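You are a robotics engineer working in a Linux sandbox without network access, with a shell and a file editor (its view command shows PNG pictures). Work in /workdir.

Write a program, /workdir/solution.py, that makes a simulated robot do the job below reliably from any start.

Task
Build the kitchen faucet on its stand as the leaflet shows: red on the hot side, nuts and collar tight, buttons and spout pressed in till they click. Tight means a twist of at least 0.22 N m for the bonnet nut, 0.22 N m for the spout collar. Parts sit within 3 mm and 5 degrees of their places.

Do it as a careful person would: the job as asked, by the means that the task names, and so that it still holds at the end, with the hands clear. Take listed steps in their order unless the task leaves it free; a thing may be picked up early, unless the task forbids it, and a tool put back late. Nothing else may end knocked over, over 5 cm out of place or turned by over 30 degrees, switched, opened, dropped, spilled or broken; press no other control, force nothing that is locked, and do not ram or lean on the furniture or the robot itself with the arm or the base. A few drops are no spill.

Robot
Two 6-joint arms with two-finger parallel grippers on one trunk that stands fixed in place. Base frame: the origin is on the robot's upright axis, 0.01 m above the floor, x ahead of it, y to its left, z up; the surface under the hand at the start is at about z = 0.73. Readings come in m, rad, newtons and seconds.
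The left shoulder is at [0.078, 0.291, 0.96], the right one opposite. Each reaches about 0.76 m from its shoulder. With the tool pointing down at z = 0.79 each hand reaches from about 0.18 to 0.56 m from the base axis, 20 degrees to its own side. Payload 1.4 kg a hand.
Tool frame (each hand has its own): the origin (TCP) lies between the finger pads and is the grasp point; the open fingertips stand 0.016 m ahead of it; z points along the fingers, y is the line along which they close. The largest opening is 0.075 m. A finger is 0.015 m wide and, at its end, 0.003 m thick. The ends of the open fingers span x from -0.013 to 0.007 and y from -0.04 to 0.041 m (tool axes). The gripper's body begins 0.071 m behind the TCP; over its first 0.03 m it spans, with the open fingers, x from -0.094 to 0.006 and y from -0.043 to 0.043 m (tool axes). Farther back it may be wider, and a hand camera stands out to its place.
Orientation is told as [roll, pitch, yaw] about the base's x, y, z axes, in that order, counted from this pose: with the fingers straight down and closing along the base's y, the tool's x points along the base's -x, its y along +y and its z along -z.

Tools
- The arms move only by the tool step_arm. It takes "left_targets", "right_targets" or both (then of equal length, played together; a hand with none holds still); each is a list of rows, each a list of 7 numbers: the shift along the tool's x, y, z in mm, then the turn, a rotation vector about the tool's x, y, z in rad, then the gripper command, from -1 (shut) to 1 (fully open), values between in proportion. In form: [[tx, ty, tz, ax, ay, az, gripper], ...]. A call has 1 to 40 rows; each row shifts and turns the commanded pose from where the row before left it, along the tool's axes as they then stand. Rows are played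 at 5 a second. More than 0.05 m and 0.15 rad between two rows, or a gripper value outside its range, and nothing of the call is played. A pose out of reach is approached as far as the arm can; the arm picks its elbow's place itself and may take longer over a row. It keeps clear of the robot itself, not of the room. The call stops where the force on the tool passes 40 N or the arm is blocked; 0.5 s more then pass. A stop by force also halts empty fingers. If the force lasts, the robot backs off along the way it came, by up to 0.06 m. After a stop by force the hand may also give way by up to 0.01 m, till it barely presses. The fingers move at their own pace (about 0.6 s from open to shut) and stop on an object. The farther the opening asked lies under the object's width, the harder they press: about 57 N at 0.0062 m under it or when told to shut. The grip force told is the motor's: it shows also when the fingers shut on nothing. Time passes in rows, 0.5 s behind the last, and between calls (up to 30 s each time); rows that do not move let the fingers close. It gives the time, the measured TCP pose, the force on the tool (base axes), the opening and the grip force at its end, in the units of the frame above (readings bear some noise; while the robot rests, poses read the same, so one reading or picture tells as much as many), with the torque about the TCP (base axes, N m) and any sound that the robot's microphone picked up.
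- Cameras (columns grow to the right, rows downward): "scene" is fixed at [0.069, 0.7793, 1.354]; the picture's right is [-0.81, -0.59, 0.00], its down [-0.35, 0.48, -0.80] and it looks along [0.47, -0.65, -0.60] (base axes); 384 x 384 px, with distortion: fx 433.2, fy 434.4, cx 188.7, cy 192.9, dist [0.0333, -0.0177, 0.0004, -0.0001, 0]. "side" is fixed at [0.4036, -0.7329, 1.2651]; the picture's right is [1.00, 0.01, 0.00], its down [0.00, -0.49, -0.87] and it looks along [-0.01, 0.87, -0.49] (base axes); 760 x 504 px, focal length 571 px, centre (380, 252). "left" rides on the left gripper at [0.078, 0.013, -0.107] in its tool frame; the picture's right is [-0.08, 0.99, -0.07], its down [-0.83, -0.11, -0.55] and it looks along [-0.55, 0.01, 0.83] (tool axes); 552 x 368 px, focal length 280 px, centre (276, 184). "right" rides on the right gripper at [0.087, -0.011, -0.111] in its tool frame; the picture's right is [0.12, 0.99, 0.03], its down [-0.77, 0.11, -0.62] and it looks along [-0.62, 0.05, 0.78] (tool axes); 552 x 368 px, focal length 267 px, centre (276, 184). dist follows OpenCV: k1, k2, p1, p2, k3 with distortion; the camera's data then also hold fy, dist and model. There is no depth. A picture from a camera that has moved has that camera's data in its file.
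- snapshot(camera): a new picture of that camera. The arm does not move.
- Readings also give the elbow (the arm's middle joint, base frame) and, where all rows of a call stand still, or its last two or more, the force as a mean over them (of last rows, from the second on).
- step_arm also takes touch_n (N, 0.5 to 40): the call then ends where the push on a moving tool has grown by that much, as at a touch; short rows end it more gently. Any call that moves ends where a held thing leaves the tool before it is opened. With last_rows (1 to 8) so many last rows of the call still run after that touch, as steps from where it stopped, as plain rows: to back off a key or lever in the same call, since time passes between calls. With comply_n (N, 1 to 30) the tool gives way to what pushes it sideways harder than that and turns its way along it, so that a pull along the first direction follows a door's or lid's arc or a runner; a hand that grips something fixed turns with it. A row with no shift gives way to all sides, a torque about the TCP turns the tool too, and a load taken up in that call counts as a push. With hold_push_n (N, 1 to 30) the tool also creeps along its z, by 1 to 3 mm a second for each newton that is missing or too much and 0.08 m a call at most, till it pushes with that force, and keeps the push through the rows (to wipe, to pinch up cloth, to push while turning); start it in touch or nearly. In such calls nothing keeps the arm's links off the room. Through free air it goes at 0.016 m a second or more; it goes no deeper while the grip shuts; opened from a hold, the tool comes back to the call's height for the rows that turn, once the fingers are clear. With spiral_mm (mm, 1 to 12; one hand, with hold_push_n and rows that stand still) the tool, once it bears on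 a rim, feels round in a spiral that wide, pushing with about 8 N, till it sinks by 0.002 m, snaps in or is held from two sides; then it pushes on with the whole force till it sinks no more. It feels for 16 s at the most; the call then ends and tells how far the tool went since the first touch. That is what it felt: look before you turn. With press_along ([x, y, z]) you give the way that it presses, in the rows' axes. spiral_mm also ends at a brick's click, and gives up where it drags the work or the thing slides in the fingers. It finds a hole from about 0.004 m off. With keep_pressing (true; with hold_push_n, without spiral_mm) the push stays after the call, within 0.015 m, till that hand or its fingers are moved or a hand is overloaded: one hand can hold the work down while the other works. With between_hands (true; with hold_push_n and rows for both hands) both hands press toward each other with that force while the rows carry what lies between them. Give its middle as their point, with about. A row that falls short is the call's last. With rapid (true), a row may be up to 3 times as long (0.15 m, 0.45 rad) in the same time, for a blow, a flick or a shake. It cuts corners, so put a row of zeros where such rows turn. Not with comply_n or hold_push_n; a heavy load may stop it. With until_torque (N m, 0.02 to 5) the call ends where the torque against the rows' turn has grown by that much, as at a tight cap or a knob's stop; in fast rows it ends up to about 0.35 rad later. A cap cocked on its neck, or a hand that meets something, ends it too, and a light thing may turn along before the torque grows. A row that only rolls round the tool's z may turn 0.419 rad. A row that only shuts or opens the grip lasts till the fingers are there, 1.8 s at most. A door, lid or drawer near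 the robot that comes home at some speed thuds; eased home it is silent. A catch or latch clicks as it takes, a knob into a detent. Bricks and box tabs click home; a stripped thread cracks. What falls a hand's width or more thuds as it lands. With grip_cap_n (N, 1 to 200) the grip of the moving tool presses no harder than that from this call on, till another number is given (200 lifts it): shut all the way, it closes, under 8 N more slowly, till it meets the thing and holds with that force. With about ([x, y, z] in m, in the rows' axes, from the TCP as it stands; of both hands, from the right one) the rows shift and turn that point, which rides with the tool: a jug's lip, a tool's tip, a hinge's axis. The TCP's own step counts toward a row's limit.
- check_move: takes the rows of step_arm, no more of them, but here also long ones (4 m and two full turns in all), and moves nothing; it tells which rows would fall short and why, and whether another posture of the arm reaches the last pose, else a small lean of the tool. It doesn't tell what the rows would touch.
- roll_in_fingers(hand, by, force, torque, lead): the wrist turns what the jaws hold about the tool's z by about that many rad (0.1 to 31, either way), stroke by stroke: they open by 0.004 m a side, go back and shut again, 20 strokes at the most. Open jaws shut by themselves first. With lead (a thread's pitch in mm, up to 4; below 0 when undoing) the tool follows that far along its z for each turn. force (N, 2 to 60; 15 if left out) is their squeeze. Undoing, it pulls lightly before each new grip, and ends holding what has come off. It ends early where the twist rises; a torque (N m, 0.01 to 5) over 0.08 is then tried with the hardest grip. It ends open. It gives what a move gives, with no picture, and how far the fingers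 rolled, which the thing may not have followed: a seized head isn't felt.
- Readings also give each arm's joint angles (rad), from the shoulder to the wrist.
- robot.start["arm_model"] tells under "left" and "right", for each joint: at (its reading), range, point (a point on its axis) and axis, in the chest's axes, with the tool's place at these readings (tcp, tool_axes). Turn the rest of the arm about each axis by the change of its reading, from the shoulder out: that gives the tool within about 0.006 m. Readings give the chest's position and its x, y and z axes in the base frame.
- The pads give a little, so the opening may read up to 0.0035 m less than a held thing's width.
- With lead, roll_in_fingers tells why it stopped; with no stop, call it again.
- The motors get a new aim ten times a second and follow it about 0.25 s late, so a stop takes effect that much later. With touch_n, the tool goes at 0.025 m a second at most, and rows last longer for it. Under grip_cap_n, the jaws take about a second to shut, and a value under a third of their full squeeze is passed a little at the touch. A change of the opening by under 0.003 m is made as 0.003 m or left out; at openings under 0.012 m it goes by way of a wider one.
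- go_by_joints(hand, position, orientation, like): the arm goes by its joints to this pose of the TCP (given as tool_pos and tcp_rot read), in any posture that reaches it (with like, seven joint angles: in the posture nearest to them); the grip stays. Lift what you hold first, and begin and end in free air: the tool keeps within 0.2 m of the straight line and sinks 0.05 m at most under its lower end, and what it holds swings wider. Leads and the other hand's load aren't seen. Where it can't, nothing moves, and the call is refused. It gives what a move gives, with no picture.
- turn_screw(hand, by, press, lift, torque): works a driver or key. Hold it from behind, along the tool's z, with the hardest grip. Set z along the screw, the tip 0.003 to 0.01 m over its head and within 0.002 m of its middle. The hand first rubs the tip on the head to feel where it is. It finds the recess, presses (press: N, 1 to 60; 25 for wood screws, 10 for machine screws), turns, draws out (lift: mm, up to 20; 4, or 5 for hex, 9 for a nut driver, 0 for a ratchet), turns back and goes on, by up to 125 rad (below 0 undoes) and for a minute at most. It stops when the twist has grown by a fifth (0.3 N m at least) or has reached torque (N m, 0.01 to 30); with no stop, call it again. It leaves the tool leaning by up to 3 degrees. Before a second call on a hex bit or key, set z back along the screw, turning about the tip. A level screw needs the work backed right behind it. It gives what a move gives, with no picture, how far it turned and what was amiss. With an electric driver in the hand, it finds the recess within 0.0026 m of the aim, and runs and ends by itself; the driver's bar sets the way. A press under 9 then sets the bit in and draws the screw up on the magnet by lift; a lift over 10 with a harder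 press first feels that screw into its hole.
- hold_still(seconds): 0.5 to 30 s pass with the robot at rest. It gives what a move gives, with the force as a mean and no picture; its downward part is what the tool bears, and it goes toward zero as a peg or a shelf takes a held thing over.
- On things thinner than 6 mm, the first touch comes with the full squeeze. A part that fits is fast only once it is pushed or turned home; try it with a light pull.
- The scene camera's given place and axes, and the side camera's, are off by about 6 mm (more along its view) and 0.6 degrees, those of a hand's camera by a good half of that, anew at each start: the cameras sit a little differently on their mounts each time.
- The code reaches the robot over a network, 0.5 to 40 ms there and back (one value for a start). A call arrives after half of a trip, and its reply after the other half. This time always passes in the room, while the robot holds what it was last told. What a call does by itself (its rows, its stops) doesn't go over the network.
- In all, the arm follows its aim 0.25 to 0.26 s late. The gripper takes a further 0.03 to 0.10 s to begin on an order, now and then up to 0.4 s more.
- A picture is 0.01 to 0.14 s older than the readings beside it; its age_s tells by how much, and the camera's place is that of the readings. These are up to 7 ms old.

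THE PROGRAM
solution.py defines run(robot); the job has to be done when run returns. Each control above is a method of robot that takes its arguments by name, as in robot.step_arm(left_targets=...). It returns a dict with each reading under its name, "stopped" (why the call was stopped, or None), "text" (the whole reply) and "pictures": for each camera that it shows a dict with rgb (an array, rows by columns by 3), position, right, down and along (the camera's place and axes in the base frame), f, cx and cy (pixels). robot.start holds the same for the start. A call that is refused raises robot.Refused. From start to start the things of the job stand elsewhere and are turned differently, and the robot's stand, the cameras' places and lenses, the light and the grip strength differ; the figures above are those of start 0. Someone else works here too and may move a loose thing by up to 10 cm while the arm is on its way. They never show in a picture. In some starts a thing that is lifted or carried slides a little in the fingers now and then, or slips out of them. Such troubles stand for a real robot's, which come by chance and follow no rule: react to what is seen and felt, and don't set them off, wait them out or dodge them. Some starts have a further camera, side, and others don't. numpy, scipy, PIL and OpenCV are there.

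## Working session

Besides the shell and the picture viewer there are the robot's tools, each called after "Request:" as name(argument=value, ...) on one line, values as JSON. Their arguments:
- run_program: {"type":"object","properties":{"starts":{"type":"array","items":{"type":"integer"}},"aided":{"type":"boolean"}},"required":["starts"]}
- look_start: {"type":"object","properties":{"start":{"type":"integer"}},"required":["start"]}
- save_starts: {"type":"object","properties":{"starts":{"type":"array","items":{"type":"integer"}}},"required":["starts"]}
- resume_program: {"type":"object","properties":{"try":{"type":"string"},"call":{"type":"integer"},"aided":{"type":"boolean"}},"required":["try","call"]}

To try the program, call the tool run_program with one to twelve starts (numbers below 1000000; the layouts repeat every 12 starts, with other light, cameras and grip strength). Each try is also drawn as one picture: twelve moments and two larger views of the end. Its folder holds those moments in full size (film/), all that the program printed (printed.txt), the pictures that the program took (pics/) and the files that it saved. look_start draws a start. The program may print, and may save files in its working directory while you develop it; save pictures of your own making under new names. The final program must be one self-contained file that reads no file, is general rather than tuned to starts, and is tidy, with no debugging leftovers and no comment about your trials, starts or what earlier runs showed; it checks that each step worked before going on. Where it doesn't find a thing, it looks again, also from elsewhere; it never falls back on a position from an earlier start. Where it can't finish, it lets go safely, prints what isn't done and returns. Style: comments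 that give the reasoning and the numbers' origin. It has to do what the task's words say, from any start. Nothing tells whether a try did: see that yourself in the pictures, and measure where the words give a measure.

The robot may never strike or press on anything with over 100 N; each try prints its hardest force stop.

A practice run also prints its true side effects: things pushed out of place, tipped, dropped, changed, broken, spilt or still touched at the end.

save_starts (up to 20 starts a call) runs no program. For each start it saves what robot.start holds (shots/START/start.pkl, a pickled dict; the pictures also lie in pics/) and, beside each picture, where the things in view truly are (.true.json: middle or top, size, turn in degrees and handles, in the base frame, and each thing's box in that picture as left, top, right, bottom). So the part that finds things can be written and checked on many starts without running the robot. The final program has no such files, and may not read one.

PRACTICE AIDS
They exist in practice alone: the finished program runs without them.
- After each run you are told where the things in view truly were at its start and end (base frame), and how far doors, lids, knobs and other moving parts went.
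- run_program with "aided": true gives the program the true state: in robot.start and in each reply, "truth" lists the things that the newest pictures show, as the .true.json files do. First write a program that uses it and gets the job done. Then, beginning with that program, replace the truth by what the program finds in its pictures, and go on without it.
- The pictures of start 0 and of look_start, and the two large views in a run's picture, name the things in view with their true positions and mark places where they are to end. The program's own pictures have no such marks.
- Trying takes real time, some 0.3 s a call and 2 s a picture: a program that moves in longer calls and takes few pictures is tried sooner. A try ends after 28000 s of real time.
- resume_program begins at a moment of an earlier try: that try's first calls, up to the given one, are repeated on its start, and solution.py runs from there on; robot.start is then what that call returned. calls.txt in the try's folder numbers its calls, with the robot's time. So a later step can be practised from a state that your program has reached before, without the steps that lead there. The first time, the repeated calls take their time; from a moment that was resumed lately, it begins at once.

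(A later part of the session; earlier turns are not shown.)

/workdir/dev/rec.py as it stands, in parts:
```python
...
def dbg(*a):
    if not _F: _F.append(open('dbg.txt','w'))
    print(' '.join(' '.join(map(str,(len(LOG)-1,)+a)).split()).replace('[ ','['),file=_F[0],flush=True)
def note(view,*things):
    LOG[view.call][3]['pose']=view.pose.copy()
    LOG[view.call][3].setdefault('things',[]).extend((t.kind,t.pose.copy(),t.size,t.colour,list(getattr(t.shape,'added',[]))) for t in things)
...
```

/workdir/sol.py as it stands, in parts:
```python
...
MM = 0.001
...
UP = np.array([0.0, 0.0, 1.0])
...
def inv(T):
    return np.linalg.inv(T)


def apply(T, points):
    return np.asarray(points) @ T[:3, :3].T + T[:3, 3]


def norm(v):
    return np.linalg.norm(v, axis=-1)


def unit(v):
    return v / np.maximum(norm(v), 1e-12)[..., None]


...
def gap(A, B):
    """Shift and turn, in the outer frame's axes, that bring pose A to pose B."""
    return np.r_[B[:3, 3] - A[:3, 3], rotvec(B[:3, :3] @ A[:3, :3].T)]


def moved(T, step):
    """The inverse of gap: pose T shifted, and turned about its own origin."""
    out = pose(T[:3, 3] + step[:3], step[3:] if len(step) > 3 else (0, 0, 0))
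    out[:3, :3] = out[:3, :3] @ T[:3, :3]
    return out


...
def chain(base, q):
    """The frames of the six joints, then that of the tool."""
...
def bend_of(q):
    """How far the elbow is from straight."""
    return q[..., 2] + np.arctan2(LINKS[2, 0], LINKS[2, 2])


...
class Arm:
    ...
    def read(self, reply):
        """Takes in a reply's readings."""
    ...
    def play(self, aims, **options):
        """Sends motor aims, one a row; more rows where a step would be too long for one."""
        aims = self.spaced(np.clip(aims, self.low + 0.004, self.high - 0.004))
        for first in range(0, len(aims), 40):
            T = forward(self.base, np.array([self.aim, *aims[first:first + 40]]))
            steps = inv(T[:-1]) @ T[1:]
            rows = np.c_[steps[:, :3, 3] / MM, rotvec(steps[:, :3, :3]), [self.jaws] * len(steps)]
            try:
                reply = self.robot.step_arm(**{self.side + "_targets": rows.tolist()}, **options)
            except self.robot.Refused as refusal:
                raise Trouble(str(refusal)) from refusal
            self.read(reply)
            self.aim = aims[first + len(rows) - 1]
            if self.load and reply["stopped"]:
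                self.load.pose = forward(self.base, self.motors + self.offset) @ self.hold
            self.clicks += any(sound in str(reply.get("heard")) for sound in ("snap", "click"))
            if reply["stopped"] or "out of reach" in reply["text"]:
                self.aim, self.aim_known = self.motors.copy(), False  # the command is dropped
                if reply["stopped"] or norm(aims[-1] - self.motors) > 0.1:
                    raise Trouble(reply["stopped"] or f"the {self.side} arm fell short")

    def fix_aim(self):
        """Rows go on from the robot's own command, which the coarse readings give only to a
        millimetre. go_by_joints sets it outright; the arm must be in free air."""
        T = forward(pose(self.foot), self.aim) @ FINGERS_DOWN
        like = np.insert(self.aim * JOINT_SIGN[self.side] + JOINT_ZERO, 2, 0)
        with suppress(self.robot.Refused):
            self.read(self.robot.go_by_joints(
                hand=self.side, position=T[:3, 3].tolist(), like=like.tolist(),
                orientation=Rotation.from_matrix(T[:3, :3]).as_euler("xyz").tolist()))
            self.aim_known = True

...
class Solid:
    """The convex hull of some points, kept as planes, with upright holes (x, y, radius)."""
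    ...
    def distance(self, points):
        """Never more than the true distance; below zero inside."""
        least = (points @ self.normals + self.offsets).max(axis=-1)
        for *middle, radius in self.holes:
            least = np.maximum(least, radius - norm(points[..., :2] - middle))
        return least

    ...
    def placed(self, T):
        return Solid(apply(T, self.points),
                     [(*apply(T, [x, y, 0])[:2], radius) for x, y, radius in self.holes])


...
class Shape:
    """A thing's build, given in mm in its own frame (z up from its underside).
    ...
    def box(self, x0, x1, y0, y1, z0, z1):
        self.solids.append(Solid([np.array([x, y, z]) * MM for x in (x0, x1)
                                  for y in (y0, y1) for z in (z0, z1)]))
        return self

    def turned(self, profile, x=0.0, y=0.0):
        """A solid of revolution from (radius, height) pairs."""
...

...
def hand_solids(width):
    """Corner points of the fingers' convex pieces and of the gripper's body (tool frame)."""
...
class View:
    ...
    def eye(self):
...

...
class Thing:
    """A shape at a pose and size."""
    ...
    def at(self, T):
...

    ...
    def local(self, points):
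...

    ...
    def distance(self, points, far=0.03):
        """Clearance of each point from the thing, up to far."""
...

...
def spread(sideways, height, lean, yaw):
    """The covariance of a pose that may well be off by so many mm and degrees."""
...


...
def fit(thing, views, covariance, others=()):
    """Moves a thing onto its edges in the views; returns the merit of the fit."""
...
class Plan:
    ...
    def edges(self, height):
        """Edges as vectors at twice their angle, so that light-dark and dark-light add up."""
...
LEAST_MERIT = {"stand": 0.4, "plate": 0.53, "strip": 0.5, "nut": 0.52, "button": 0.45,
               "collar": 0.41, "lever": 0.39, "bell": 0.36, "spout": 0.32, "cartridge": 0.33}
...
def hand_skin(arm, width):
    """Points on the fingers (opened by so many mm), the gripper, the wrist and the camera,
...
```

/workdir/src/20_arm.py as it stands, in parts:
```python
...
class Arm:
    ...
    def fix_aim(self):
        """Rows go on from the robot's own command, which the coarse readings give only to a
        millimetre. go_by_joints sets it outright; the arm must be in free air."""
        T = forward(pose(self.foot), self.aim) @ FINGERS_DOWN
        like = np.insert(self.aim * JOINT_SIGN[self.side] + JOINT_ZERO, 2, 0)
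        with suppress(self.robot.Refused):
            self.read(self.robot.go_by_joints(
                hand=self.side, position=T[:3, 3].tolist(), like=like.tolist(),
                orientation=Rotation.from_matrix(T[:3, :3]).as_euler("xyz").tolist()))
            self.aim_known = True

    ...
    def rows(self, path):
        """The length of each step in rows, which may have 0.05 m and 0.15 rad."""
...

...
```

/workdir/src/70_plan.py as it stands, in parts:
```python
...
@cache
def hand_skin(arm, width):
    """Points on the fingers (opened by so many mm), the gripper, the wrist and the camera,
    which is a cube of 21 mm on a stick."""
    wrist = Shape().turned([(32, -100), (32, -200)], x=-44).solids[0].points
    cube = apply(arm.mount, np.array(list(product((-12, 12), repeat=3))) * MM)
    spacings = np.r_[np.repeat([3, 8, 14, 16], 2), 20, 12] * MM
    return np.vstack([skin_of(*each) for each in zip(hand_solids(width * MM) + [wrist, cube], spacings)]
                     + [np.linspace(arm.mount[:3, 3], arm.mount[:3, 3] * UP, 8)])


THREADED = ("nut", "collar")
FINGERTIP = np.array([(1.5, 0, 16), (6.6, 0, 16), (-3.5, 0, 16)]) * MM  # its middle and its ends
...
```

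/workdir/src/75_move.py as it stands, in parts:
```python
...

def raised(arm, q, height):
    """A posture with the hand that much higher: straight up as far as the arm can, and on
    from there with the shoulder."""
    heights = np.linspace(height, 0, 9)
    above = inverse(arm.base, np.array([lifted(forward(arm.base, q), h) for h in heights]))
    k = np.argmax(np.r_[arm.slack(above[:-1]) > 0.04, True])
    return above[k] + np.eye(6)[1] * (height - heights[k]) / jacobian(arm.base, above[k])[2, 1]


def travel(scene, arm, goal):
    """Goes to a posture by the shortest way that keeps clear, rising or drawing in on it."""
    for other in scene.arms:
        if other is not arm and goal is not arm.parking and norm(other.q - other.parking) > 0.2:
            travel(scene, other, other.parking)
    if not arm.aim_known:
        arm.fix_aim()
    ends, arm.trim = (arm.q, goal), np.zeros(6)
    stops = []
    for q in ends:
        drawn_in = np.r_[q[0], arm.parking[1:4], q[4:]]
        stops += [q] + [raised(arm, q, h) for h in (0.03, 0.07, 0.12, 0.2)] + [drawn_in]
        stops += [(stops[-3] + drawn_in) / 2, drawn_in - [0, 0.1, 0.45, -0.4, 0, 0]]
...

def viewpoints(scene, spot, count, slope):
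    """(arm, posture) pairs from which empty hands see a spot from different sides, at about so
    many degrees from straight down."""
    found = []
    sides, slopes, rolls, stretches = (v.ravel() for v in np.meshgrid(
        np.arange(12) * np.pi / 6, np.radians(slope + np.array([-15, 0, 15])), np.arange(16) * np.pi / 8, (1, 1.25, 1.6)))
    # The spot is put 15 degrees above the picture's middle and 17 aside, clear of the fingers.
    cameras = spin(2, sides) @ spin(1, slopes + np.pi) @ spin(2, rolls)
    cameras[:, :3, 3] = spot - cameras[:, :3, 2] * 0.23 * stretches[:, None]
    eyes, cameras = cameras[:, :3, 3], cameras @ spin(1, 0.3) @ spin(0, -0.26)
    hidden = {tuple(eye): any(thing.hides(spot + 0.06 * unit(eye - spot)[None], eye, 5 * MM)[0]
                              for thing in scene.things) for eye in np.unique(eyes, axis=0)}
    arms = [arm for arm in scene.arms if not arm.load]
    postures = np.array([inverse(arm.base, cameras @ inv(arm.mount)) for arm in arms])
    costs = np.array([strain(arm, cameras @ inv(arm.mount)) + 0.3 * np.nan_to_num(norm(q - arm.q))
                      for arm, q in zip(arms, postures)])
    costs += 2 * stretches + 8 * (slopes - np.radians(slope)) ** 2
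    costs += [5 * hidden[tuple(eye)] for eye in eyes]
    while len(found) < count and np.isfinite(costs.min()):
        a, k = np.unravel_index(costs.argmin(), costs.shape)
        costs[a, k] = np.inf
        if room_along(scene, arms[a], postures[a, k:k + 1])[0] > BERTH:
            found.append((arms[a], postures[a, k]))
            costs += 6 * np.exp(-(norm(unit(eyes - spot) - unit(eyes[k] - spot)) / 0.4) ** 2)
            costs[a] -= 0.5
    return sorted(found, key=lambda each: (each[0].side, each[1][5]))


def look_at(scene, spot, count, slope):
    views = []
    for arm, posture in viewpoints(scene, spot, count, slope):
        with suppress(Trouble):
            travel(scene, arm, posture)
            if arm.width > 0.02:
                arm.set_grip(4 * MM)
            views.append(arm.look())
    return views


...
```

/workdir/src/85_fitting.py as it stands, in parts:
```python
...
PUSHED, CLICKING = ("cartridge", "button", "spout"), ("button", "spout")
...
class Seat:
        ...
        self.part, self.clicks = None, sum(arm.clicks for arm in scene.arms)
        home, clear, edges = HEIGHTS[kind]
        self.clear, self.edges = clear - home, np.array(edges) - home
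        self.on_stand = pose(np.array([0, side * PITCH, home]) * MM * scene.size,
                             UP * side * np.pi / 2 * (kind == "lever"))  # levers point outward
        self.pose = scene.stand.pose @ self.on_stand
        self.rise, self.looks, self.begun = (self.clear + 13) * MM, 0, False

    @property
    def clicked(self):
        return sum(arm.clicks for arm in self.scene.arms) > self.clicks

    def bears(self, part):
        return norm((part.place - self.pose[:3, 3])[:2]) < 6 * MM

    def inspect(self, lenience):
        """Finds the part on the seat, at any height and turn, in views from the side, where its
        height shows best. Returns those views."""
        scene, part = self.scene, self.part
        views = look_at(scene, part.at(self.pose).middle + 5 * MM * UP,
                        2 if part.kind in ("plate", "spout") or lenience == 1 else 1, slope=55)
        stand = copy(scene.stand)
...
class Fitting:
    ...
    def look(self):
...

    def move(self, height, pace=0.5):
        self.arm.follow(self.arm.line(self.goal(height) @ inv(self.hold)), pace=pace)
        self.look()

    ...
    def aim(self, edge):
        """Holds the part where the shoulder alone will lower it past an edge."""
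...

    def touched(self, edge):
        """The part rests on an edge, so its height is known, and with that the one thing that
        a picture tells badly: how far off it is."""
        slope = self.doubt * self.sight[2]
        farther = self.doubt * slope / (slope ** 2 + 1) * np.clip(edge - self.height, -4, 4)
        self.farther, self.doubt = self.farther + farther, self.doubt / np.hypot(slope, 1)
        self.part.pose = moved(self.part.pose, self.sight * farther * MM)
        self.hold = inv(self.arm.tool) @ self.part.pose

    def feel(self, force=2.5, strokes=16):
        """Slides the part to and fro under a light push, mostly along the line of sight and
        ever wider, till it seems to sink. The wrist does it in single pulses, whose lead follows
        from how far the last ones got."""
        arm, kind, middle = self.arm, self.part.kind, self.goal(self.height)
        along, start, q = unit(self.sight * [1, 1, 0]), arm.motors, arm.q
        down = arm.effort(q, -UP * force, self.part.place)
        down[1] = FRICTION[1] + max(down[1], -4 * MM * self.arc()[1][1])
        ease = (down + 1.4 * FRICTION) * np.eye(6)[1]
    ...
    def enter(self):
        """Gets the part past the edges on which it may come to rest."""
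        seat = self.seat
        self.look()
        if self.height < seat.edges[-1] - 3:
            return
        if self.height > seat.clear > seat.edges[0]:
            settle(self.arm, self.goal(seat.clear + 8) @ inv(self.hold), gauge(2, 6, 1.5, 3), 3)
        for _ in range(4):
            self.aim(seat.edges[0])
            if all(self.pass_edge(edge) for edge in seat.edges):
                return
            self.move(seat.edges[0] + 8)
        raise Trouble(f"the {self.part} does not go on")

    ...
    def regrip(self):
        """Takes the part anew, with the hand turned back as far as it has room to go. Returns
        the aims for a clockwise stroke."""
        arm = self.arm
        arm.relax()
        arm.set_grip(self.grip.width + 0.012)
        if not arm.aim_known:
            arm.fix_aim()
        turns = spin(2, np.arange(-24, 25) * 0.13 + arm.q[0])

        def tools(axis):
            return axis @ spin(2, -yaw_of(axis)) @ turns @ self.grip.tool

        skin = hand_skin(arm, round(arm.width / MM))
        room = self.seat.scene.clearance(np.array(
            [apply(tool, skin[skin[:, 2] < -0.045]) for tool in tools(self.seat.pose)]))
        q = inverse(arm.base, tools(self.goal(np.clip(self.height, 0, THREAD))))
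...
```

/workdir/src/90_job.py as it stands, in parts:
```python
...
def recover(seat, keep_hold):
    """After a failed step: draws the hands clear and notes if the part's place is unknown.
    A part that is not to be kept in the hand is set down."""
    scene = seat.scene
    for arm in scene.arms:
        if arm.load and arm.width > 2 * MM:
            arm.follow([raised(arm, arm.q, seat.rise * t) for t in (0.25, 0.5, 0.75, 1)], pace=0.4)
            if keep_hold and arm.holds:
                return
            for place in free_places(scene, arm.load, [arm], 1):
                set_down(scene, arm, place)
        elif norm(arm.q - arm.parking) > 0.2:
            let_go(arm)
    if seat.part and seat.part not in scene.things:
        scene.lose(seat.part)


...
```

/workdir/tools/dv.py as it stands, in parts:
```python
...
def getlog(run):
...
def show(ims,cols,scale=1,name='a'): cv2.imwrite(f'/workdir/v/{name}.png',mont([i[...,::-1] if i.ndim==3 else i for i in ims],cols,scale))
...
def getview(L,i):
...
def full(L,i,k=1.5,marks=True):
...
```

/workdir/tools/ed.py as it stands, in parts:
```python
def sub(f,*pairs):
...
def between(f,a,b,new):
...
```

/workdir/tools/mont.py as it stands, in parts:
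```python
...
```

```bash
cd /workdir && cat tools/moves.py; ./py tools/moves.py 036_start42 975 998;  ./py tools/moves.py 036_start42 1027 1058
```

```text
from dv import *
L=getlog(sys.argv[1]);a,b=map(int,sys.argv[2:4])
I=lambda v:' '.join(str((v*1000).round().astype(int)).split()).replace('[ ','[')
for i,(n,kw,d,x) in enumerate(L):
    if 'aims' in x and a<=i<=b:
        g=x['aims'][-1];print(i,x['by'][:3],f"b{bend_of(g):.2f}",I(g-x['before']),I(x['after']-x['before']),I(x['aims'][0]-g) if x['by']=='nudge' else '')
975 fol b1.17 [906 220 -626 178 -512 -408] [899 222 -615 231 -515 -412] 
977 nud b1.17 [14 16 -9 -89 2 5] [5 19 0 -35 -1 2] [12 36 0 -20 0 19]
978 nud b1.17 [11 0 -9 -59 2 5] [4 5 0 -18 0 1] [14 38 0 -22 0 21]
979 fol b1.14 [6 3 -32 0 -19 -5] [0 2 -16 39 -16 -3] 
981 nud b1.15 [2 5 -9 -67 15 -2] [0 7 0 -25 12 0] [0 38 0 -22 20 0]
983 nud b1.15 [2 2 -9 -49 6 -2] [-2 15 2 -10 5 0] [0 40 0 -23 20 0]
985 nud b1.15 [2 -15 -9 -40 2 3] [0 -1 -2 0 -1 0] [0 -39 0 -24 0 21]
987 nud b1.15 [2 -16 -9 -43 2 5] [0 0 0 -7 0 2] [0 -40 0 -25 0 23]
989 nud b1.15 [2 -18 -9 -34 2 3] [0 0 0 12 0 3] [0 -42 0 24 0 24]
991 nud b1.15 [2 -18 -9 -51 2 1] [0 0 0 -7 0 0] [0 -44 0 -22 0 0]
993 nud b1.15 [2 -20 -9 -46 2 1] [0 0 2 -2 1 0] [0 -46 0 -23 0 0]
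995 dip b1.15 [0 11 -9 -34 3 -4] [-5 3 0 0 0 -2] 
997 pre b1.19 [0 33 22 78 0 -4] [1 4 0 5 7 -3] 
998 rel b1.15 [0 -13 -9 -34 3 -3] [-1 -4 0 0 -1 3] 
1028 dip b1.17 [0 4 -9 -34 3 -3] [0 0 0 0 0 1] 
1030 pre b1.20 [0 33 22 79 -2 -2] [1 2 0 1 2 -3] 
1031 rel b1.17 [0 -13 -9 -34 3 -3] [-1 -3 -2 0 -2 3] 
1033 fol b1.14 [14 -23 -38 17 -31 24] [5 -2 -22 37 -17 14] 
1035 nud b1.15 [1 -19 -9 -50 14 -1] [-4 0 5 -11 14 0] [0 -42 0 -21 19 0]
1037 nud b1.15 [1 -27 -9 -30 9 -1] [-5 -7 1 6 9 -1] [0 -43 0 22 19 0]
1039 nud b1.15 [1 -18 -9 -40 17 -1] [-1 0 0 -2 15 0] [0 0 0 -22 18 0]
1041 nud b1.15 [1 -18 -9 -39 15 21] [-4 0 2 -2 16 21] [0 0 0 -22 18 22]
1043 nud b1.15 [1 -18 -9 -37 19 19] [-3 0 0 -2 14 17] [0 0 0 0 17 22]
1045 nud b1.15 [1 -18 -9 -41 17 0] [-6 -2 0 0 19 0] [0 0 0 -22 18 0]
1047 nud b1.15 [1 -15 -9 -48 19 0] [-5 2 0 -10 18 0] [0 44 0 -24 17 0]
1049 nud b1.15 [1 -18 -9 -34 28 25] [-3 -2 2 3 24 23] [0 0 0 24 17 23]
1051 nud b1.16 [1 -13 -9 -45 13 1] [-6 0 5 -8 12 -2] [0 45 0 -24 17 0]
1053 nud b1.16 [1 -11 -9 -45 27 21] [-7 0 4 -7 23 19] [0 47 0 -24 17 24]
1055 dip b1.17 [0 18 -9 -33 5 -4] [-5 7 5 -2 2 -2] 
1057 pre b1.20 [0 33 22 79 -6 -2] [-3 2 0 2 1 -3] 
1058 rel b1.17 [0 -13 -9 -33 5 -3] [0 -4 0 -2 -1 3] 
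```

```bash
cd /workdir && ./py tools/moves.py 033_start47 1085 1108; echo; ./py tools/moves.py 036_start42 1005 1026 | head -12; echo;  ./py - <<'E'
from dv import *
L=getlog('036_start42')
for i in (975,1033,1045,1053): print(i,L[i][2]['text'][:900].replace('\n',' | '));print()
show([full(L,1046,1.3),full(L,1054,1.3)],2)
E
```

```text
1085 nud b1.69 [5 1 0 -4 -2 0] [0 0 0 0 0 0] [0 0 0 0 0 -20]
1086 nud b1.69 [5 1 0 -4 -2 -1] [1 0 0 0 0 -1] [0 0 0 0 0 -21]
1087 nud b1.69 [5 1 0 -4 -6 1] [-1 0 0 0 -2 1] [0 0 0 0 -18 20]
1089 nud b1.69 [5 1 0 -7 -10 4] [0 0 0 -3 -4 6] [0 0 0 -24 -18 21]
1090 nud b1.69 [5 1 0 -4 -7 -1] [0 0 0 0 -1 0] [0 0 0 0 -19 0]
1091 nud b1.69 [5 1 0 -4 -6 -1] [0 0 0 -2 0 0] [0 0 0 0 -20 0]
1092 nud b1.69 [5 1 0 -2 -8 -1] [0 0 0 0 -7 0] [0 0 0 24 -21 0]
1093 nud b1.69 [5 1 0 -1 1 -3] [0 0 0 0 3 -2] [0 0 0 25 20 -20]
1095 nud b1.69 [5 1 0 3 -1 -1] [0 0 0 2 4 2] [0 0 0 27 21 0]
1096 nud b1.69 [5 1 0 1 -6 -4] [0 0 0 0 -2 -2] [0 0 0 27 -20 -20]
1097 nud b1.69 [5 1 0 3 -4 -3] [0 0 0 2 0 -4] [0 0 0 29 0 -20]
1098 nud b1.69 [5 1 0 1 -4 2] [0 0 0 0 0 4] [0 0 0 0 0 20]
1099 nud b1.69 [5 1 0 1 -4 -2] [0 0 0 0 0 -2] [0 0 0 0 0 -19]
1101 set b1.69 [5 1 0 1 -4 0] [0 0 0 -13 0 -2] 
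1102 fol b1.69 [-3 -147 0 84 4 -6] [-9 -113 14 116 7 -1] 
1104 fol b0.92 [667 241 -785 460 124 16] [661 237 -763 499 120 22] 
1106 nud b0.89 [11 25 -52 -41 3 -8] [6 23 -17 -4 -1 -3] [12 36 -21 -22 0 -19]
1107 nud b0.88 [6 5 -39 -37 3 -6] [1 3 -4 0 0 0] [13 38 -23 0 0 0]
1108 nud b0.88 [3 5 -38 -37 15 -4] [-3 7 -10 -1 14 3] [0 40 -25 0 20 19]

1005 fee b1.17 [2 24 4 7 10 -7] [0 2 2 -4 14 -7] 
1006 fee b1.17 [2 22 2 20 -14 3] [2 0 0 4 -12 0] 
1008 dip b1.16 [0 8 -9 -34 3 -3] [-4 -2 0 -2 0 1] 
1010 pre b1.19 [0 33 22 78 -1 -2] [0 2 0 2 4 -3] 
1011 rel b1.16 [0 -13 -9 -34 3 -3] [0 -4 0 0 -2 3] 
1013 fee b1.17 [0 26 4 -10 6 -5] [-5 2 0 -2 19 -3] 
1014 fee b1.17 [5 24 4 16 -2 -2] [0 0 2 2 -2 -2] 
1015 fee b1.17 [5 24 2 -18 0 -2] [0 0 3 -9 0 2] 
1016 fee b1.17 [5 24 -1 12 4 -4] [0 0 0 0 2 -2] 
1017 fee b1.17 [5 24 -1 -5 -5 0] [0 0 2 -9 -10 0] 
1018 fee b1.17 [5 24 -3 9 13 -8] [0 0 2 0 17 -5] 
1019 fee b1.17 [5 24 -5 10 -15 4] [0 0 0 -1 -21 3] 

975 time: 1863.5 | left_tool_pos: [0.2209, 0.4986, 1.0393] | left_tcp_rot: [-0.012, -0.159, 0.981] | left_wrist_force: [0.8, -0.1, 0.6] | left_ft_torque: [0.0, 0.0, -0.02] | left_width: 0.0332 | left_finger_force: 0.0 | left_joint angles: [-0.902, -0.016, 0.0, 1.588, 1.408, 1.571, 0.077] | left_elbow: [0.0701, 0.3119, 1.2241] | right_tool_pos: [0.4712, 0.1895, 0.8965] | right_tcp_rot: [-0.016, -1.126, 0.979] | right_wrist_force: [-1.6, -1.8, -1.9] | right_ft_torque: [-0.07, -0.02, -0.01] | right_width: 0.0179 | right_finger_force: 50.9 | right_joint angles: [0.85, 0.812, 0.0, 1.417, -0.209, 1.47, -0.056] | right_elbow: [0.2, -0.141, 1.142] | right joints allow a turn about the tool's z of: [2.094, -1.92] | chest position: [0.0001, 0.0, 0.96] | chest axes: [[1.0, 0.0, 0.0], [0.0, 1.0, 0.0], [0.0, 0.0, 1.0]]

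1033 time: 1929.0 | left_tool_pos: [0.2209, 0.4986, 1.0393] | left_tcp_rot: [-0.012, -0.159, 0.981] | left_wrist_force: [0.1, 0.1, -0.5] | left_ft_torque: [0.01, -0.01, 0.04] | left_width: 0.0332 | left_finger_force: 0.0 | left_joint angles: [-0.902, -0.016, 0.0, 1.588, 1.408, 1.571, 0.077] | left_elbow: [0.0701, 0.3119, 1.2241] | right_tool_pos: [0.4751, 0.1964, 0.881] | right_tcp_rot: [0.007, -1.138, 0.958] | right_wrist_force: [-0.4, -0.2, -2.1] | right_ft_torque: [-0.01, 0.01, 0.01] | right_width: 0.0179 | right_finger_force: 51.4 | right_joint angles: [0.85, 0.864, 0.0, 1.395, -0.253, 1.466, -0.045] | right_elbow: [0.2059, -0.134, 1.1309] | right joints allow a turn about the tool's z of: [2.094, -1.92] | chest position: [0.0001, 0.0, 0.96] | chest axes: [[1.0, 0.0, 0.0], [0.0, 1.0, 0.0], [0.0, 0.0, 1.0]]

1045 time: 1940.8 | left_tool_pos: [0.2209, 0.4986, 1.0393] | left_tcp_rot: [-0.012, -0.159, 0.981] | left_wrist_force: [-0.2, 1.1, 0.2] | left_ft_torque: [0.02, -0.01, 0.02] | left_width: 0.0332 | left_finger_force: 0.0 | left_joint angles: [-0.902, -0.016, 0.0, 1.588, 1.408, 1.571, 0.077] | left_elbow: [0.0701, 0.3119, 1.2241] | right_tool_pos: [0.4765, 0.1936, 0.8854] | right_tcp_rot: [0.009, -1.154, 1.026] | right_wrist_force: [0.5, 1.2, -1.8] | right_ft_torque: [-0.11, -0.02, -0.01] | right_width: 0.0179 | right_finger_force: 50.5 | right_joint angles: [0.827, 0.855, 0.0, 1.403, -0.264, 1.379, -0.082] | right_elbow: [0.2089, -0.1389, 1.133] | right joints allow a turn about the tool's z of: [2.094, -1.92] | chest position: [0.0001, 0.0, 0.96] | chest axes: [[1.0, 0.0, 0.0], [0.0, 1.0, 0.0], [0.0, 0.0, 1.0]]

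1053 time: 1948.7 | left_tool_pos: [0.2209, 0.4986, 1.0393] | left_tcp_rot: [-0.012, -0.159, 0.981] | left_wrist_force: [0.3, -0.4, 0.0] | left_ft_torque: [0.0, -0.01, 0.01] | left_width: 0.0332 | left_finger_force: 0.1 | left_joint angles: [-0.902, -0.016, 0.0, 1.588, 1.408, 1.571, 0.077] | left_elbow: [0.0701, 0.3119, 1.2241] | right_tool_pos: [0.4771, 0.192, 0.8869] | right_tcp_rot: [-0.016, -1.175, 1.115] | right_wrist_force: [2.2, 3.7, -2.4] | right_ft_torque: [-0.01, -0.04, -0.04] | right_width: 0.0179 | right_finger_force: 51.3 | right_joint angles: [0.806, 0.855, 0.0, 1.414, -0.286, 1.302, -0.122] | right_elbow: [0.2121, -0.1418, 1.133] | right joints allow a turn about the tool's z of: [2.094, -1.92] | chest position: [0.0001, 0.0, 0.96] | chest axes: [[1.0, 0.0, 0.0], [0.0, 1.0, 0.0], [0.0, 0.0, 1.0]]
```

View /workdir/v/a.png

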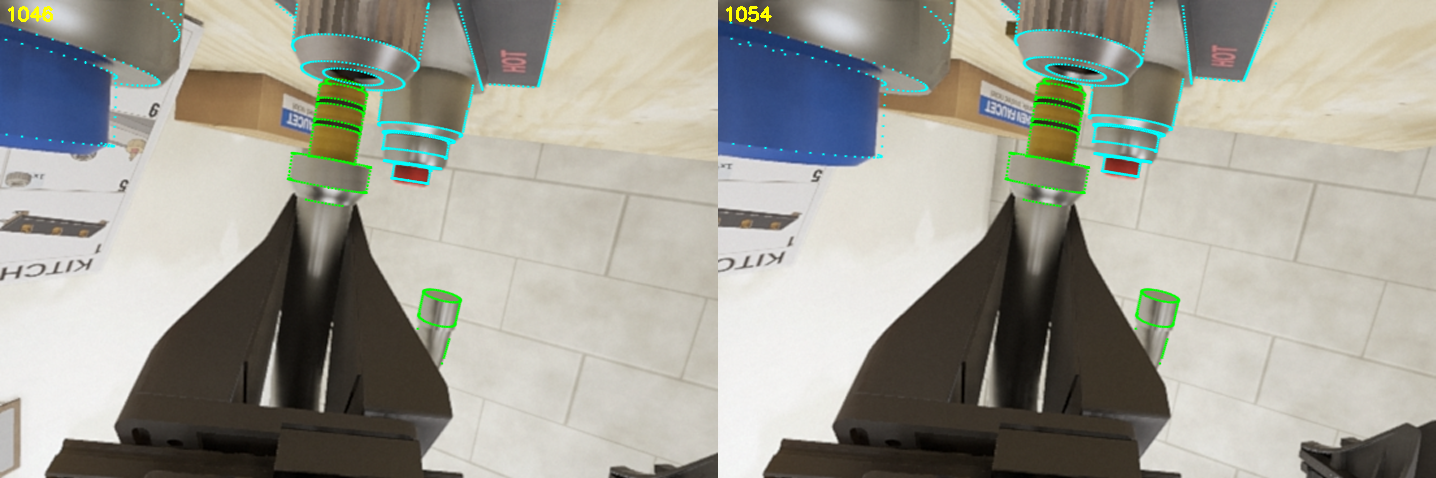

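```bash
cd /workdir && cat > /tmp/j.py <<'E'
from dv import *
import re
for run in ('036_start42','033_start47','036_start37','036_start41','036_start58','031_start28','031_start33'):
    L=getlog(run);D=open(f'runs/{run}/dbg.txt').read().split('\n')
    k=[int(l.split()[0]) for l in D if 'PART spout' in l][0]
    idx=[int(l.split()[0]) for l in D if ' look ' in l and int(l.split()[0])>k]
    for i in ([982,999,1029,1034,1040,1046,1054] if run=='036_start42' else idx[2:9:3]):
        v,T=getview(L,i);a=v.arm
        sk=hand_skin(a,18);P=apply(v.tool,sk);d=T[1].distance(P);j=d.argmin()
        print(run,i,'clear',round(d[j]*1000,1),'at tool',sk[j]*1000,'cam',apply(inv(a.mount),sk[j])*1000,'eye dist',(T[1].distance(v.eye[None],0.1)*1000),'eye in stand',T[1].local(v.eye)*1000, 'z',(inv(T[0].pose)@v.tool)[2,3].round(3))
E
./py /tmp/j.py
```

```text
036_start42 982 clear 30.0 at tool [-28. -16. -12.] cam [-34.6  25.8 138.7] eye dist [52.6] eye in stand [ -67.9 -124.4  117.6] z 0.05
036_start42 999 clear 29.4 at tool [ 84.  -15.2 -85.7] cam [-12. -12.  12.] eye dist [49.1] eye in stand [ -67.4 -126.3  108.5] z 0.05
036_start42 1029 clear 28.4 at tool [ 84.  -15.2 -85.7] cam [-12. -12.  12.] eye dist [47.8] eye in stand [ -69.3 -126.2  105. ] z 0.05
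036_start42 1034 clear 30.0 at tool [-28. -16. -12.] cam [-34.6  25.8 138.7] eye dist [51.8] eye in stand [ -69.9 -125.9  110.5] z 0.05
036_start42 1040 clear 29.4 at tool [ 84.  -15.2 -85.7] cam [-12. -12.  12.] eye dist [49.2] eye in stand [ -65.3 -126.1  111. ] z 0.05
036_start42 1046 clear 25.1 at tool [ 84.  -15.2 -85.7] cam [-12. -12.  12.] eye dist [46.2] eye in stand [ -57.7 -131.5  111.2] z 0.05
036_start42 1054 clear 19.2 at tool [ 84.  -15.2 -85.7] cam [-12. -12.  12.] eye dist [37.4] eye in stand [ -47.6 -135.7  109.7] z 0.05
033_start47 1112 clear 17.6 at tool [ 84.1 -18.2 -92.6] cam [-12. -12.  12.] eye dist [36.9] eye in stand [ -58.1 -122.7   98. ] z 0.047
033_start47 1118 clear 18.3 at tool [ 84.1 -18.2 -92.6] cam [-12. -12.  12.] eye dist [38.2] eye in stand [ -58.  -126.4   97. ] z 0.047
033_start47 1124 clear 15.8 at tool [ 84.1 -18.2 -92.6] cam [-12. -12.  12.] eye dist [35.8] eye in stand [ -56.5 -124.5   92.8] z 0.047
036_start37 1116 clear 15.8 at tool [ 82.7   0.7 -91.8] cam [ 12. -12.  12.] eye dist [33.5] eye in stand [  43.9 -130.3  122.2] z 0.052
036_start37 1122 clear 14.9 at tool [ 82.7   0.7 -91.8] cam [ 12. -12.  12.] eye dist [32.7] eye in stand [  42.  -131.8  113.8] z 0.052
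036_start37 1129 clear 15.5 at tool [ 82.7   0.7 -91.8] cam [ 12. -12.  12.] eye dist [34.1] eye in stand [  42.8 -133.   107.3] z 0.052
036_start41 896 clear 27.1 at tool [ 90.8 -18.9 -94.4] cam [-12. -12.  12.] eye dist [46.6] eye in stand [ -61.7 -128.   110. ] z 0.063
036_start41 902 clear 24.6 at tool [ 90.8 -18.9 -94.4] cam [-12. -12.  12.] eye dist [44.1] eye in stand [ -62.  -128.3  101.9] z 0.063
036_start41 908 clear 25.3 at tool [ 90.8 -18.9 -94.4] cam [-12. -12.  12.] eye dist [44.8] eye in stand [ -63. -128.  102.] z 0.063
036_start58 1243 clear 23.0 at tool [ 80.2 -15.6 -89.4] cam [-12. -12.  12.] eye dist [42.2] eye in stand [ -64.3 -120.9   98.7] z 0.048
036_start58 1249 clear 24.9 at tool [ 80.2 -15.6 -89.4] cam [-12. -12.  12.] eye dist [42.4] eye in stand [ -66.  -122.4   98.4] z 0.048
036_start58 1255 clear 24.7 at tool [ 80.2 -15.6 -89.4] cam [-12. -12.  12.] eye dist [44.4] eye in stand [ -64.8 -121.1  103.2] z 0.048
031_start28 1305 clear 12.3 at tool [ 83.5   4.1 -91.2] cam [ 12. -12.  12.] eye dist [29.6] eye in stand [  42.1 -127.   112.4] z 0.048
031_start28 1311 clear 7.6 at tool [ 83.5   4.1 -91.2] cam [ 12. -12.  12.] eye dist [25.5] eye in stand [  36.2 -128.8  108. ] z 0.048
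031_start28 1317 clear 7.4 at tool [ 83.5   4.1 -91.2] cam [ 12. -12.  12.] eye dist [25.] eye in stand [  35.  -129.2  108.9] z 0.048
031_start33 1042 clear 11.7 at tool [ 88.3 -12.3 -88.8] cam [-12. -12.  12.] eye dist [27.2] eye in stand [ -35.  -139.2  107.2] z 0.049
031_start33 1049 clear 11.4 at tool [ 88.3 -12.3 -88.8] cam [-12. -12.  12.] eye dist [26.3] eye in stand [ -34.1 -140.6  103.7] z 0.049
031_start33 1058 clear 10.3 at tool [ 88.3 -12.3 -88.8] cam [-12. -12.  12.] eye dist [26.3] eye in stand [ -34.  -142.1   98.6] z 0.049
```

```bash
cd /workdir && cat > /tmp/j.py <<'E'
from dv import *
L=getlog(sys.argv[1]);side=sys.argv[2];a,b=int(sys.argv[3]),int(sys.argv[4])
I=lambda v:' '.join(str((v*1000).round().astype(int)).split()).replace('[ ','[')
for i,(n,kw,d,x) in enumerate(L):
    if not a<=i<=b: continue
    if n=='go_by_joints' and kw['hand']==side: print(i,'FIX')
    if 'aims' in x and side+'_targets' in kw:
        extra=[l for l in d['text'].split('\n') if not l.startswith(('time','left','right','chest'))]
        if x['by']=='follow' or extra:
            g=x['aims'][-1];print(i,x['by'][:3],f"j1 {g[0]:.2f} b{bend_of(g):.2f}",I(np.sign(g-x['before'])/1000),I(x['after']-g),extra and extra[0][:100])
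E
./py /tmp/j.py 036_start42 right 25 980 | tail -42
```

```text
26 fol j1 -1.22 b0.63 [-1 1 -1 -1 1 -1] [4 -7 7 -6 -2 -1] []
28 fol j1 -1.44 b1.25 [-1 -1 1 1 1 1] [3 3 7 1 -2 -2] []
30 fol j1 -1.41 b1.06 [1 1 -1 -1 -1 1] [0 1 -8 8 1 -4] []
32 fol j1 -1.61 b1.40 [-1 -1 1 -1 -1 -1] [1 3 3 0 1 3] []
34 fol j1 -0.90 b1.33 [1 -1 -1 1 1 1] [-6 1 0 3 0 -2] []
589 fol j1 0.52 b0.90 [1 1 -1 -1 -1 -1] [-5 -14 8 -4 -2 -22] []
591 fol j1 0.52 b0.86 [1 1 -1 -1 1 1] [-4 -6 -2 5 -2 -8] []
594 fol j1 0.52 b0.89 [1 1 1 -1 -1 1] [-5 -11 4 1 0 -5] []
600 fol j1 0.51 b0.87 [-1 -1 -1 1 -1 -1] [-3 27 10 5 0 1] []
602 fol j1 0.60 b2.14 [1 -1 1 -1 -1 -1] [-6 6 -5 17 2 -5] []
603 fol j1 0.61 b2.17 [1 1 1 -1 -1 1] [-6 2 -5 19 2 -5] []
605 fol j1 0.60 b2.17 [-1 1 1 -1 -1 -1] [2 -4 3 10 -1 -1] []
608 fol j1 0.60 b2.13 [-1 -1 -1 1 1 1] [-2 11 0 0 2 2] []
609 fol j1 -0.90 b1.36 [-1 -1 -1 1 1 1] [-2 -2 7 5 -7 0] []
697 fol j1 0.50 b1.11 [1 1 -1 -1 -1 -1] [-6 -2 -1 2 4 -5] []
700 fol j1 0.54 b1.12 [1 1 1 1 -1 1] [-5 2 9 2 8 -5] []
702 fol j1 0.40 b0.70 [-1 1 -1 -1 1 -1] [-2 -8 6 -1 1 -4] []
704 fol j1 0.41 b0.66 [1 1 -1 -1 -1 -1] [-6 -14 21 -5 6 1] []
707 fol j1 0.41 b0.68 [1 1 -1 -1 -1 -1] [-6 -4 8 10 4 1] []
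719 fol j1 0.40 b0.65 [-1 -1 -1 1 1 -1] [-4 26 7 3 2 0] []
721 fol j1 0.64 b2.03 [1 -1 1 -1 -1 -1] [-8 -7 8 18 9 -1] []
722 fol j1 0.64 b2.05 [1 1 1 -1 -1 1] [-9 -2 2 17 4 0] []
724 fol j1 0.64 b2.06 [-1 1 1 -1 1 -1] [-5 -6 4 13 2 0] []
727 fol j1 0.63 b2.03 [-1 -1 -1 1 1 1] [-1 8 -2 10 0 0] []
728 fol j1 -0.90 b1.36 [-1 -1 -1 1 1 1] [-8 8 -5 8 -4 3] []
777 fol j1 -0.03 b1.88 [1 1 1 -1 1 1] [-11 -3 4 7 0 4] []
779 fol j1 -0.03 b1.88 [1 1 -1 -1 -1 -1] [-7 -1 1 15 1 -1] []
782 fol j1 -0.03 b1.90 [1 1 1 -1 -1 1] [-4 -4 6 5 0 1] []
789 fol j1 -0.03 b1.89 [-1 -1 -1 1 1 1] [-8 19 2 11 2 0] []
791 fol j1 0.76 b0.83 [1 1 -1 1 -1 -1] [-12 -10 12 8 12 3] []
793 fol j1 0.76 b0.84 [1 1 -1 -1 -1 -1] [-11 -4 1 8 10 -5] []
832 fol j1 0.76 b0.85 [1 1 -1 -1 -1 -1] [-6 -9 11 7 24 -2] []
839 fol j1 0.75 b0.73 [-1 -1 -1 1 1 1] [-3 10 11 2 1 2] []
840 fol j1 0.89 b1.07 [1 -1 1 -1 -1 -1] [-10 14 0 6 13 2] []
843 fol j1 -0.90 b1.36 [-1 -1 1 1 1 1] [-6 5 3 8 -2 16] []
960 fol j1 -0.13 b1.93 [1 1 1 -1 1 1] [-10 -5 0 17 -2 0] []
962 fol j1 -0.08 b1.86 [1 1 -1 1 -1 -1] [-9 -4 0 7 4 -1] []
966 fol j1 -0.05 b1.80 [1 1 -1 -1 -1 -1] [-11 -7 12 1 5 -1] []
973 fol j1 -0.04 b1.78 [-1 -1 -1 1 1 -1] [-7 31 8 22 -11 4] []
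975 fol j1 0.86 b1.17 [1 1 -1 1 -1 -1] [-7 2 11 53 -3 -4] []
979 fol j1 0.86 b1.14 [1 1 -1 -1 -1 -1] [-6 -1 16 39 3 2] []
```

```bash
cd /workdir && ls runs/036_start58; cat dev/rec.py; cat dev/m8.py; cat tools/resume.sh; cat > /tmp/j.py <<'E'
from dv import *
for run in ('031_start28','031_start33','033_start47','036_start37','036_start41','036_start42','036_start56','036_start58'):
    L=getlog(run);D=open(f'runs/{run}/dbg.txt').read().split('\n')
    ks=[int(l.split()[0]) for l in D if 'STATE' in l][9:]+[len(L)-1]
    out=[]
    for k in ks:
        last={}
        for e in L[:k+1]:
            for t in e[2].get('truth') or []:
                if 'plate' in t['name']: py=t['yaw'];pc=t['centre']
                if 'lever' in t['name'] and t['centre'][2]>0.8 and t['centre'][2]<0.84: last[t['centre'][1]>pc[1]]=t['yaw']
        out.append([round((y-py+90)%180-90) for s,y in sorted(last.items())])
    print(run,out)
E
./py /tmp/j.py
```

```text
calls.txt
dbg.txt
film
film.png
log.pkl
pics
printed.txt
solution.py
states.pkl

# ---- development only
import pickle, time, traceback, base64, zlib
np.set_printoptions(precision=1,suppress=True,linewidth=200)
LOG=[];_T0=time.time();_F=[];STATES={}
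def dbg(*a):
    if not _F: _F.append(open('dbg.txt','w'))
    print(' '.join(' '.join(map(str,(len(LOG)-1,)+a)).split()).replace('[ ','['),file=_F[0],flush=True)
def note(view,*things):
    LOG[view.call][3]['pose']=view.pose.copy()
    LOG[view.call][3].setdefault('things',[]).extend((t.kind,t.pose.copy(),t.size,t.colour,list(getattr(t.shape,'added',[]))) for t in things)
class Rec:
    def __init__(s,r): s._r=r;s.start=r.start;s.Refused=r.Refused;s._add('start',{},r.start)
    def _add(s,n,kw,r):
        d=dict(r);d['pictures']={c:{**p,'rgb':cv2.imencode('.png',p['rgb'])[1].tobytes()} for c,p in r.get('pictures',{}).items()}
        LOG.append([n,kw,d,{}])
        ex=[l for l in r['text'].split('\n') if not l.startswith(('time','left_','right_','chest','left joints','right joints','taken','stops so far'))]
        if ex: dbg('   >>',n,ex)
    def __getattr__(s,n):
        def f(**kw):
            r=getattr(s._r,n)(**kw);s._add(n,kw,r);return r
        return f
_look=Arm.look;_play=Arm.play
def _look2(self,*a,**k):
    v=_look(self,*a,**k);LOG[-1][3].update(side=self.side,q=v.q.copy(),errors=self.errors.copy(),mount=self.mount.copy(),width=v.width,aim=self.aim.copy(),motors=self.motors.copy(),pose=v.pose.copy());v.call=len(LOG)-1;return v
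def _play2(self,aims,**k):
    m=self.motors.copy()
    try: _play(self,aims,**k)
    finally: LOG[-1][3].update(side=self.side,before=m,aims=np.array(aims),after=self.motors.copy(),load=self.load and self.load.kind,by=traceback.extract_stack()[-2].name)
Arm.look=_look2;Arm.play=_play2
def truth(part):
    "truth of the same kind nearest to the part: xy mm, foot over table, yaw, tilt"
    table=min(t['foot_top_z'][0] for e in LOG for t in e[2].get('truth') or [{'foot_top_z':[9]}])
    for e in LOG[::-1]:
        if e[0]=='snapshot':
            c=[t for t in e[2].get('truth') or [] if t['name'].endswith(part.kind)]
            if not c:return None
            t=min(c,key=lambda t:norm(t['centre']-part.place));return 'T',round(t['centre'][0]*1000),round(t['centre'][1]*1000),round((t['foot_top_z'][0]-table)*1000),t['yaw'],t['tilt']
def keep(scene,**more):
    "state for a resumed try"
    tt=lambda t:(t.kind,t.pose,t.size,t.colour,list(getattr(t.shape,'added',[])))
    STATES[len(LOG)-1]=pickle.dumps(dict(arms=[{**{k:getattr(a,k) for k in('errors','mount','hold','jaws','aim')},'load':a.load and tt(a.load)} for a in scene.arms],things=[tt(t) for t in scene.things],robot=[f.points for f in scene.robot],tall=[f.points for f in scene.tall_things],bare=scene.table_spots[:,:2].astype('f2'),wanted=dict(scene.wanted),last_seen=[tt(t) for t in scene.last_seen.values()],plain={k:v for k,v in vars(scene).items() if np.isscalar(v)},more=more))
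    dbg('STATE',more)
def mkthing(k,P,size,c,added):
    t=Thing(k,P,size,c)
    for kk,T in added:t.shape=t.shape.joined(SHAPES[kk],T)
    return t
_joined=Shape.joined
def _joined2(self,o,T):
    b=_joined(self,o,T);b.added=list(getattr(self,'added',[]))+[([k for k in SHAPES if SHAPES[k] is o][0],T)];return b
Shape.joined=_joined2
def restore(robot,blob):
    d=pickle.loads(blob);arms=[Arm(robot,h) for h in('left','right')]
    for a,s in zip(arms,d['arms']):
        vars(a).update(s);a.load=a.load and mkthing(*a.load);a.jaws=s.get('grip',a.jaws);a.grip=None
    S=Scene.__new__(Scene);vars(S).update(d['plain']);S.arms=arms;S.views=[];S.things=[mkthing(*t) for t in d['things']];S.stand=S.things[0];S.robot=[Solid(p) for p in d.get('robot') or d['fixtures']];S.tall_things=[Solid(p) for p in d.get('tall',[])];S.table_spots=np.c_[d['bare'][:,:2].astype(float),np.full(len(d['bare']),S.table)];S.failed_tools=[];S.last_seen={(t[0],t[3]):mkthing(*t) for t in d.get('last_seen',[])};S.wanted=Counter(d.get('wanted') or [s[:2] for s in STEPS[d['more'].get('n',0):]])
    return S,d['more']
job=run
def run(robot):
    import threading,_thread
    dog=threading.Timer(6000,_thread.interrupt_main);dog.daemon=True;dog.start()
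    try: main(Rec(robot))
    except BaseException: dbg(traceback.format_exc());print(traceback.format_exc()[-80:])
    finally: dog.cancel();dbg('real s',round(time.time()-_T0));pickle.dump(LOG,open('log.pkl','wb'));pickle.dump(STATES,open('states.pkl','wb'))

MOST_FAILURES=4
def main(robot):
    if 'BLOB' not in globals(): return job(robot)
    S,more=restore(robot,BLOB)
    hot=more.get('hot',1)
    for n,(kind,colour,y) in list(enumerate(STEPS))[more['n']:LAST+1]:
        keep(S,n=n,hot=hot);install(Seat(S,kind,colour,y*hot))
    for a in S.arms:travel(S,a,a.parking)
    print('DONE')
# tools/resume.sh RUN CALL main.py : builds solution.py with that state embedded
cd /workdir; tools/build.sh; cat > /tmp/mkblob.py <<F
from dv import *
import base64
d=pickle.loads(pickle.load(open('runs/$1/states.pkl','rb'))[$2]);d['bare']=state('$1').table_spots[:,:2].astype('f2')
print('BLOB=base64.b64decode(%r)'%base64.b64encode(pickle.dumps(d)));print('LAST=${4:-99}')
F
./py /tmp/mkblob.py > /tmp/blob.py; tools/build.sh $3 /tmp/blob.py
031_start28 [[-1], [0, -1], [0, -1], [0, -1], [0, -1]]
031_start33 [[0], [1, 0], [1, 0], [0, 0], [0, 0]]
033_start47 [[1], [0, 1], [0, 1], [0, 1], [0, 1]]
036_start37 [[-1], [-2, -1], [-2, -1], [-1, -1], [-1, -1]]
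036_start41 [[-1], [0, -1], [0, -1], [-1, -1], [-1, -1]]
036_start42 [[-2], [-1, -2], [-1, -2], [-2, -2], [-2, -2]]
036_start56 [[0], [0, 0], [0, 0]]
036_start58 [[0], [0, 0], [0, 6], [0, 6], [0, 6]]
```

```bash
cd /workdir && cat tools/ed.py && cat > /tmp/e.py <<'E'
from ed import *
between('src/70_plan.py','@cache\ndef hand_skin','THREADED = ','''def hand_pieces(arm, width):
    """Corners of the fingers, the gripper, the wrist and the camera, a cube of 21 mm."""
    wrist = Shape().turned([(32, -100), (32, -200)], x=-44).solids[0].points
    cube = apply(arm.mount, np.array(list(product((-12, 12), repeat=3))) * MM)
    return hand_solids(width) + [wrist, cube]


@cache
def hand_skin(arm, width):
    """Points on the hand, opened by so many mm, and on the camera's stick."""
    spacings = np.r_[np.repeat([3, 8, 14, 16], 2), 20, 12] * MM
    return np.vstack([*map(skin_of, hand_pieces(arm, width * MM), spacings),
                      np.linspace(arm.mount[:3, 3], arm.mount[:3, 3] * UP, 8)])


''')
sub('src/75_move.py','''def raised(arm, q, height):''','''def bulk_of(arm):
    """An arm and its load as a thing, which the other arm has to keep clear of."""
    frames, bulk = chain(arm.base, arm.q), Thing("fingers", np.eye(4), 1)
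    limbs = Shape().box(-60, 60, -60, 60, 0, 320).box(-60, 310, -65, 65, -40, 125)
    bulk.shape = Shape()
    bulk.shape.solids = [limb.placed(frame) for limb, frame in zip(limbs.solids, frames[1:])] \\
        + [Shape().box(-60, 60, -60, 60, -120, 50).solids[0].placed(frames[3])] \\
        + [Solid(apply(frames[6], corners)) for corners in hand_pieces(arm, arm.width)]
    return bulk


def raised(arm, q, height):''',
'''        if other is not arm and goal is not arm.parking and norm(other.q - other.parking) > 0.2:
''','''        if not (other is arm or other.load or other.parked or goal is arm.parking):
''',
'''    if not arm.aim_known:
        arm.fix_aim()
    ends''','''    if not (arm.aim_known and arm.load):
        arm.fix_aim()
    ends''',
'''def viewpoints(scene, spot, count, slope):
    """(arm, posture) pairs from which empty hands see a spot from different sides, at about so
    many degrees from straight down."""''','''def viewpoints(scene, spot, count, slope, across):
    """(arm, posture) pairs from which empty hands see a spot from different sides, at about so
    many degrees from straight down, and as nearly across a direction as they can."""''',
'''    costs += [5 * hidden[tuple(eye)] for eye in eyes]
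''','''    costs += [5 * hidden[tuple(eye)] + 10 * (unit(eye - spot) @ across) ** 2 for eye in eyes]
''',
'''def look_at(scene, spot, count, slope):
    views = []
    for arm, posture in viewpoints(scene, spot, count, slope):''','''def look_at(scene, spot, count, slope, across=(0, 0, 0)):
    views = []
    for arm, posture in viewpoints(scene, spot, count, slope, across):''')
sub('src/75_move.py','An arm and its load as a thing','An arm as a thing')
sub('src/20_arm.py','''    @property
    def holds(self):''','''    @property
    def parked(self):
        return norm(self.q - self.parking) < 0.2

    @property
    def holds(self):''',
'''        """Rows go on from the robot's own command, which the coarse readings give only to a
        millimetre. go_by_joints sets it outright; the arm must be in free air."""''',
'''        """Rows go on from the robot's own command, which strays from the aim in the course of
        many rows. go_by_joints sets it outright; the arm must be in free air."""''')
sub('src/90_job.py','elif norm(arm.q - arm.parking) > 0.2:','elif not arm.parked:')
sub('src/85_fitting.py','''    def move(self, height, pace=0.5):''','''    def learn(self, farther, doubt):
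        """Takes in a measurement, good to so many mm, of how much farther off the part is."""
        share = self.doubt ** 2 / (self.doubt ** 2 + doubt ** 2)
        self.farther, self.doubt = self.farther + share * farther, doubt * np.sqrt(share)
        self.part.pose = moved(self.part.pose, self.sight * share * farther * MM)
        self.hold = inv(self.arm.tool) @ self.part.pose

    def look_across(self):
        """The other hand's camera tells how far off the part is."""
        scene, bulk = self.seat.scene, bulk_of(self.arm)
        other, = set(scene.arms) - {self.arm}
        scene.things += [bulk, self.part]
        try:
            views = look_at(scene, self.part.place, 2, slope=60, across=self.sight)
            travel(scene, other, other.parking)
        finally:
            del scene.things[-2:]
        self.look()
        along = np.r_[self.sight * 3 * MM, 0, 0, 0]
        for view in views:
            stand, seen = self.built.at(self.built.pose), copy(self.part)
            stand_merit = fit(stand, [view], spread(3, 2.5, 0.6, 0.4), [bulk, seen])
            view.pose = self.stand.pose @ inv(stand.pose) @ view.pose
            merit = fit(seen, [view], np.outer(along, along) + spread(0.5, 0.5, 0.7, 1),
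                        [bulk, self.stand])
            note(view, seen, self.stand); dbg(f'ACROSS {merit:.2f} {stand_merit:.2f}', round(self.farther, 1), gap(self.part.pose, seen.pose) * 1000, round((seen.place - self.part.place) @ self.sight / MM, 1), round(unit(seen.place - view.eye) @ self.sight, 2))
            if merit > 0.8 * LEAST_MERIT[seen.kind]:
                self.learn((seen.place - self.part.place) @ self.sight / MM,
                           0.7 / norm(np.cross(self.sight, unit(seen.place - view.eye))))

    def move(self, height, pace=0.5):''')
between('src/85_fitting.py','    def touched(self','    def feel(','''    def touched(self, edge):
        """The part rests on an edge, so its height is known, and with that how far off it is."""
        self.learn(np.clip(edge - self.height, -4, 4) / self.sight[2], 1 / abs(self.sight[2]))

''')
sub('src/85_fitting.py','''        for _ in range(4):
            self.aim(seat.edges[0])
''','''        for again in range(4):
            self.aim(seat.edges[0])
            if again or self.part.kind in CLICKING:
                self.look_across()
                self.aim(seat.edges[0])
''')
E
PYTHONPATH=tools python3 /tmp/e.py; tools/resume.sh 036_start42 842 dev/m8.py; grep STATE runs/036_start42/dbg.txt | tail -4
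```

```text
def sub(f,*pairs):
    s=open(f).read()
    for a,b in zip(pairs[::2],pairs[1::2]):
        assert s.count(a)==1,(f,a,s.count(a))
        s=s.replace(a,b)
    open(f,'w').write(s)
def between(f,a,b,new):
    "replace from a up to (not including) b; b None = to the end"
    s=open(f).read();assert s.count(a)==1,(f,a,s.count(a));i=s.index(a);j=len(s) if b is None else s.index(b,i+1)
    open(f,'w').write(s[:i]+new+s[j:])
775 STATE {'n': 9, 'hot': 1}
842 STATE {'n': 10, 'hot': 1}
901 STATE {'n': 11, 'hot': 1}
958 STATE {'n': 12, 'hot': 1}
```

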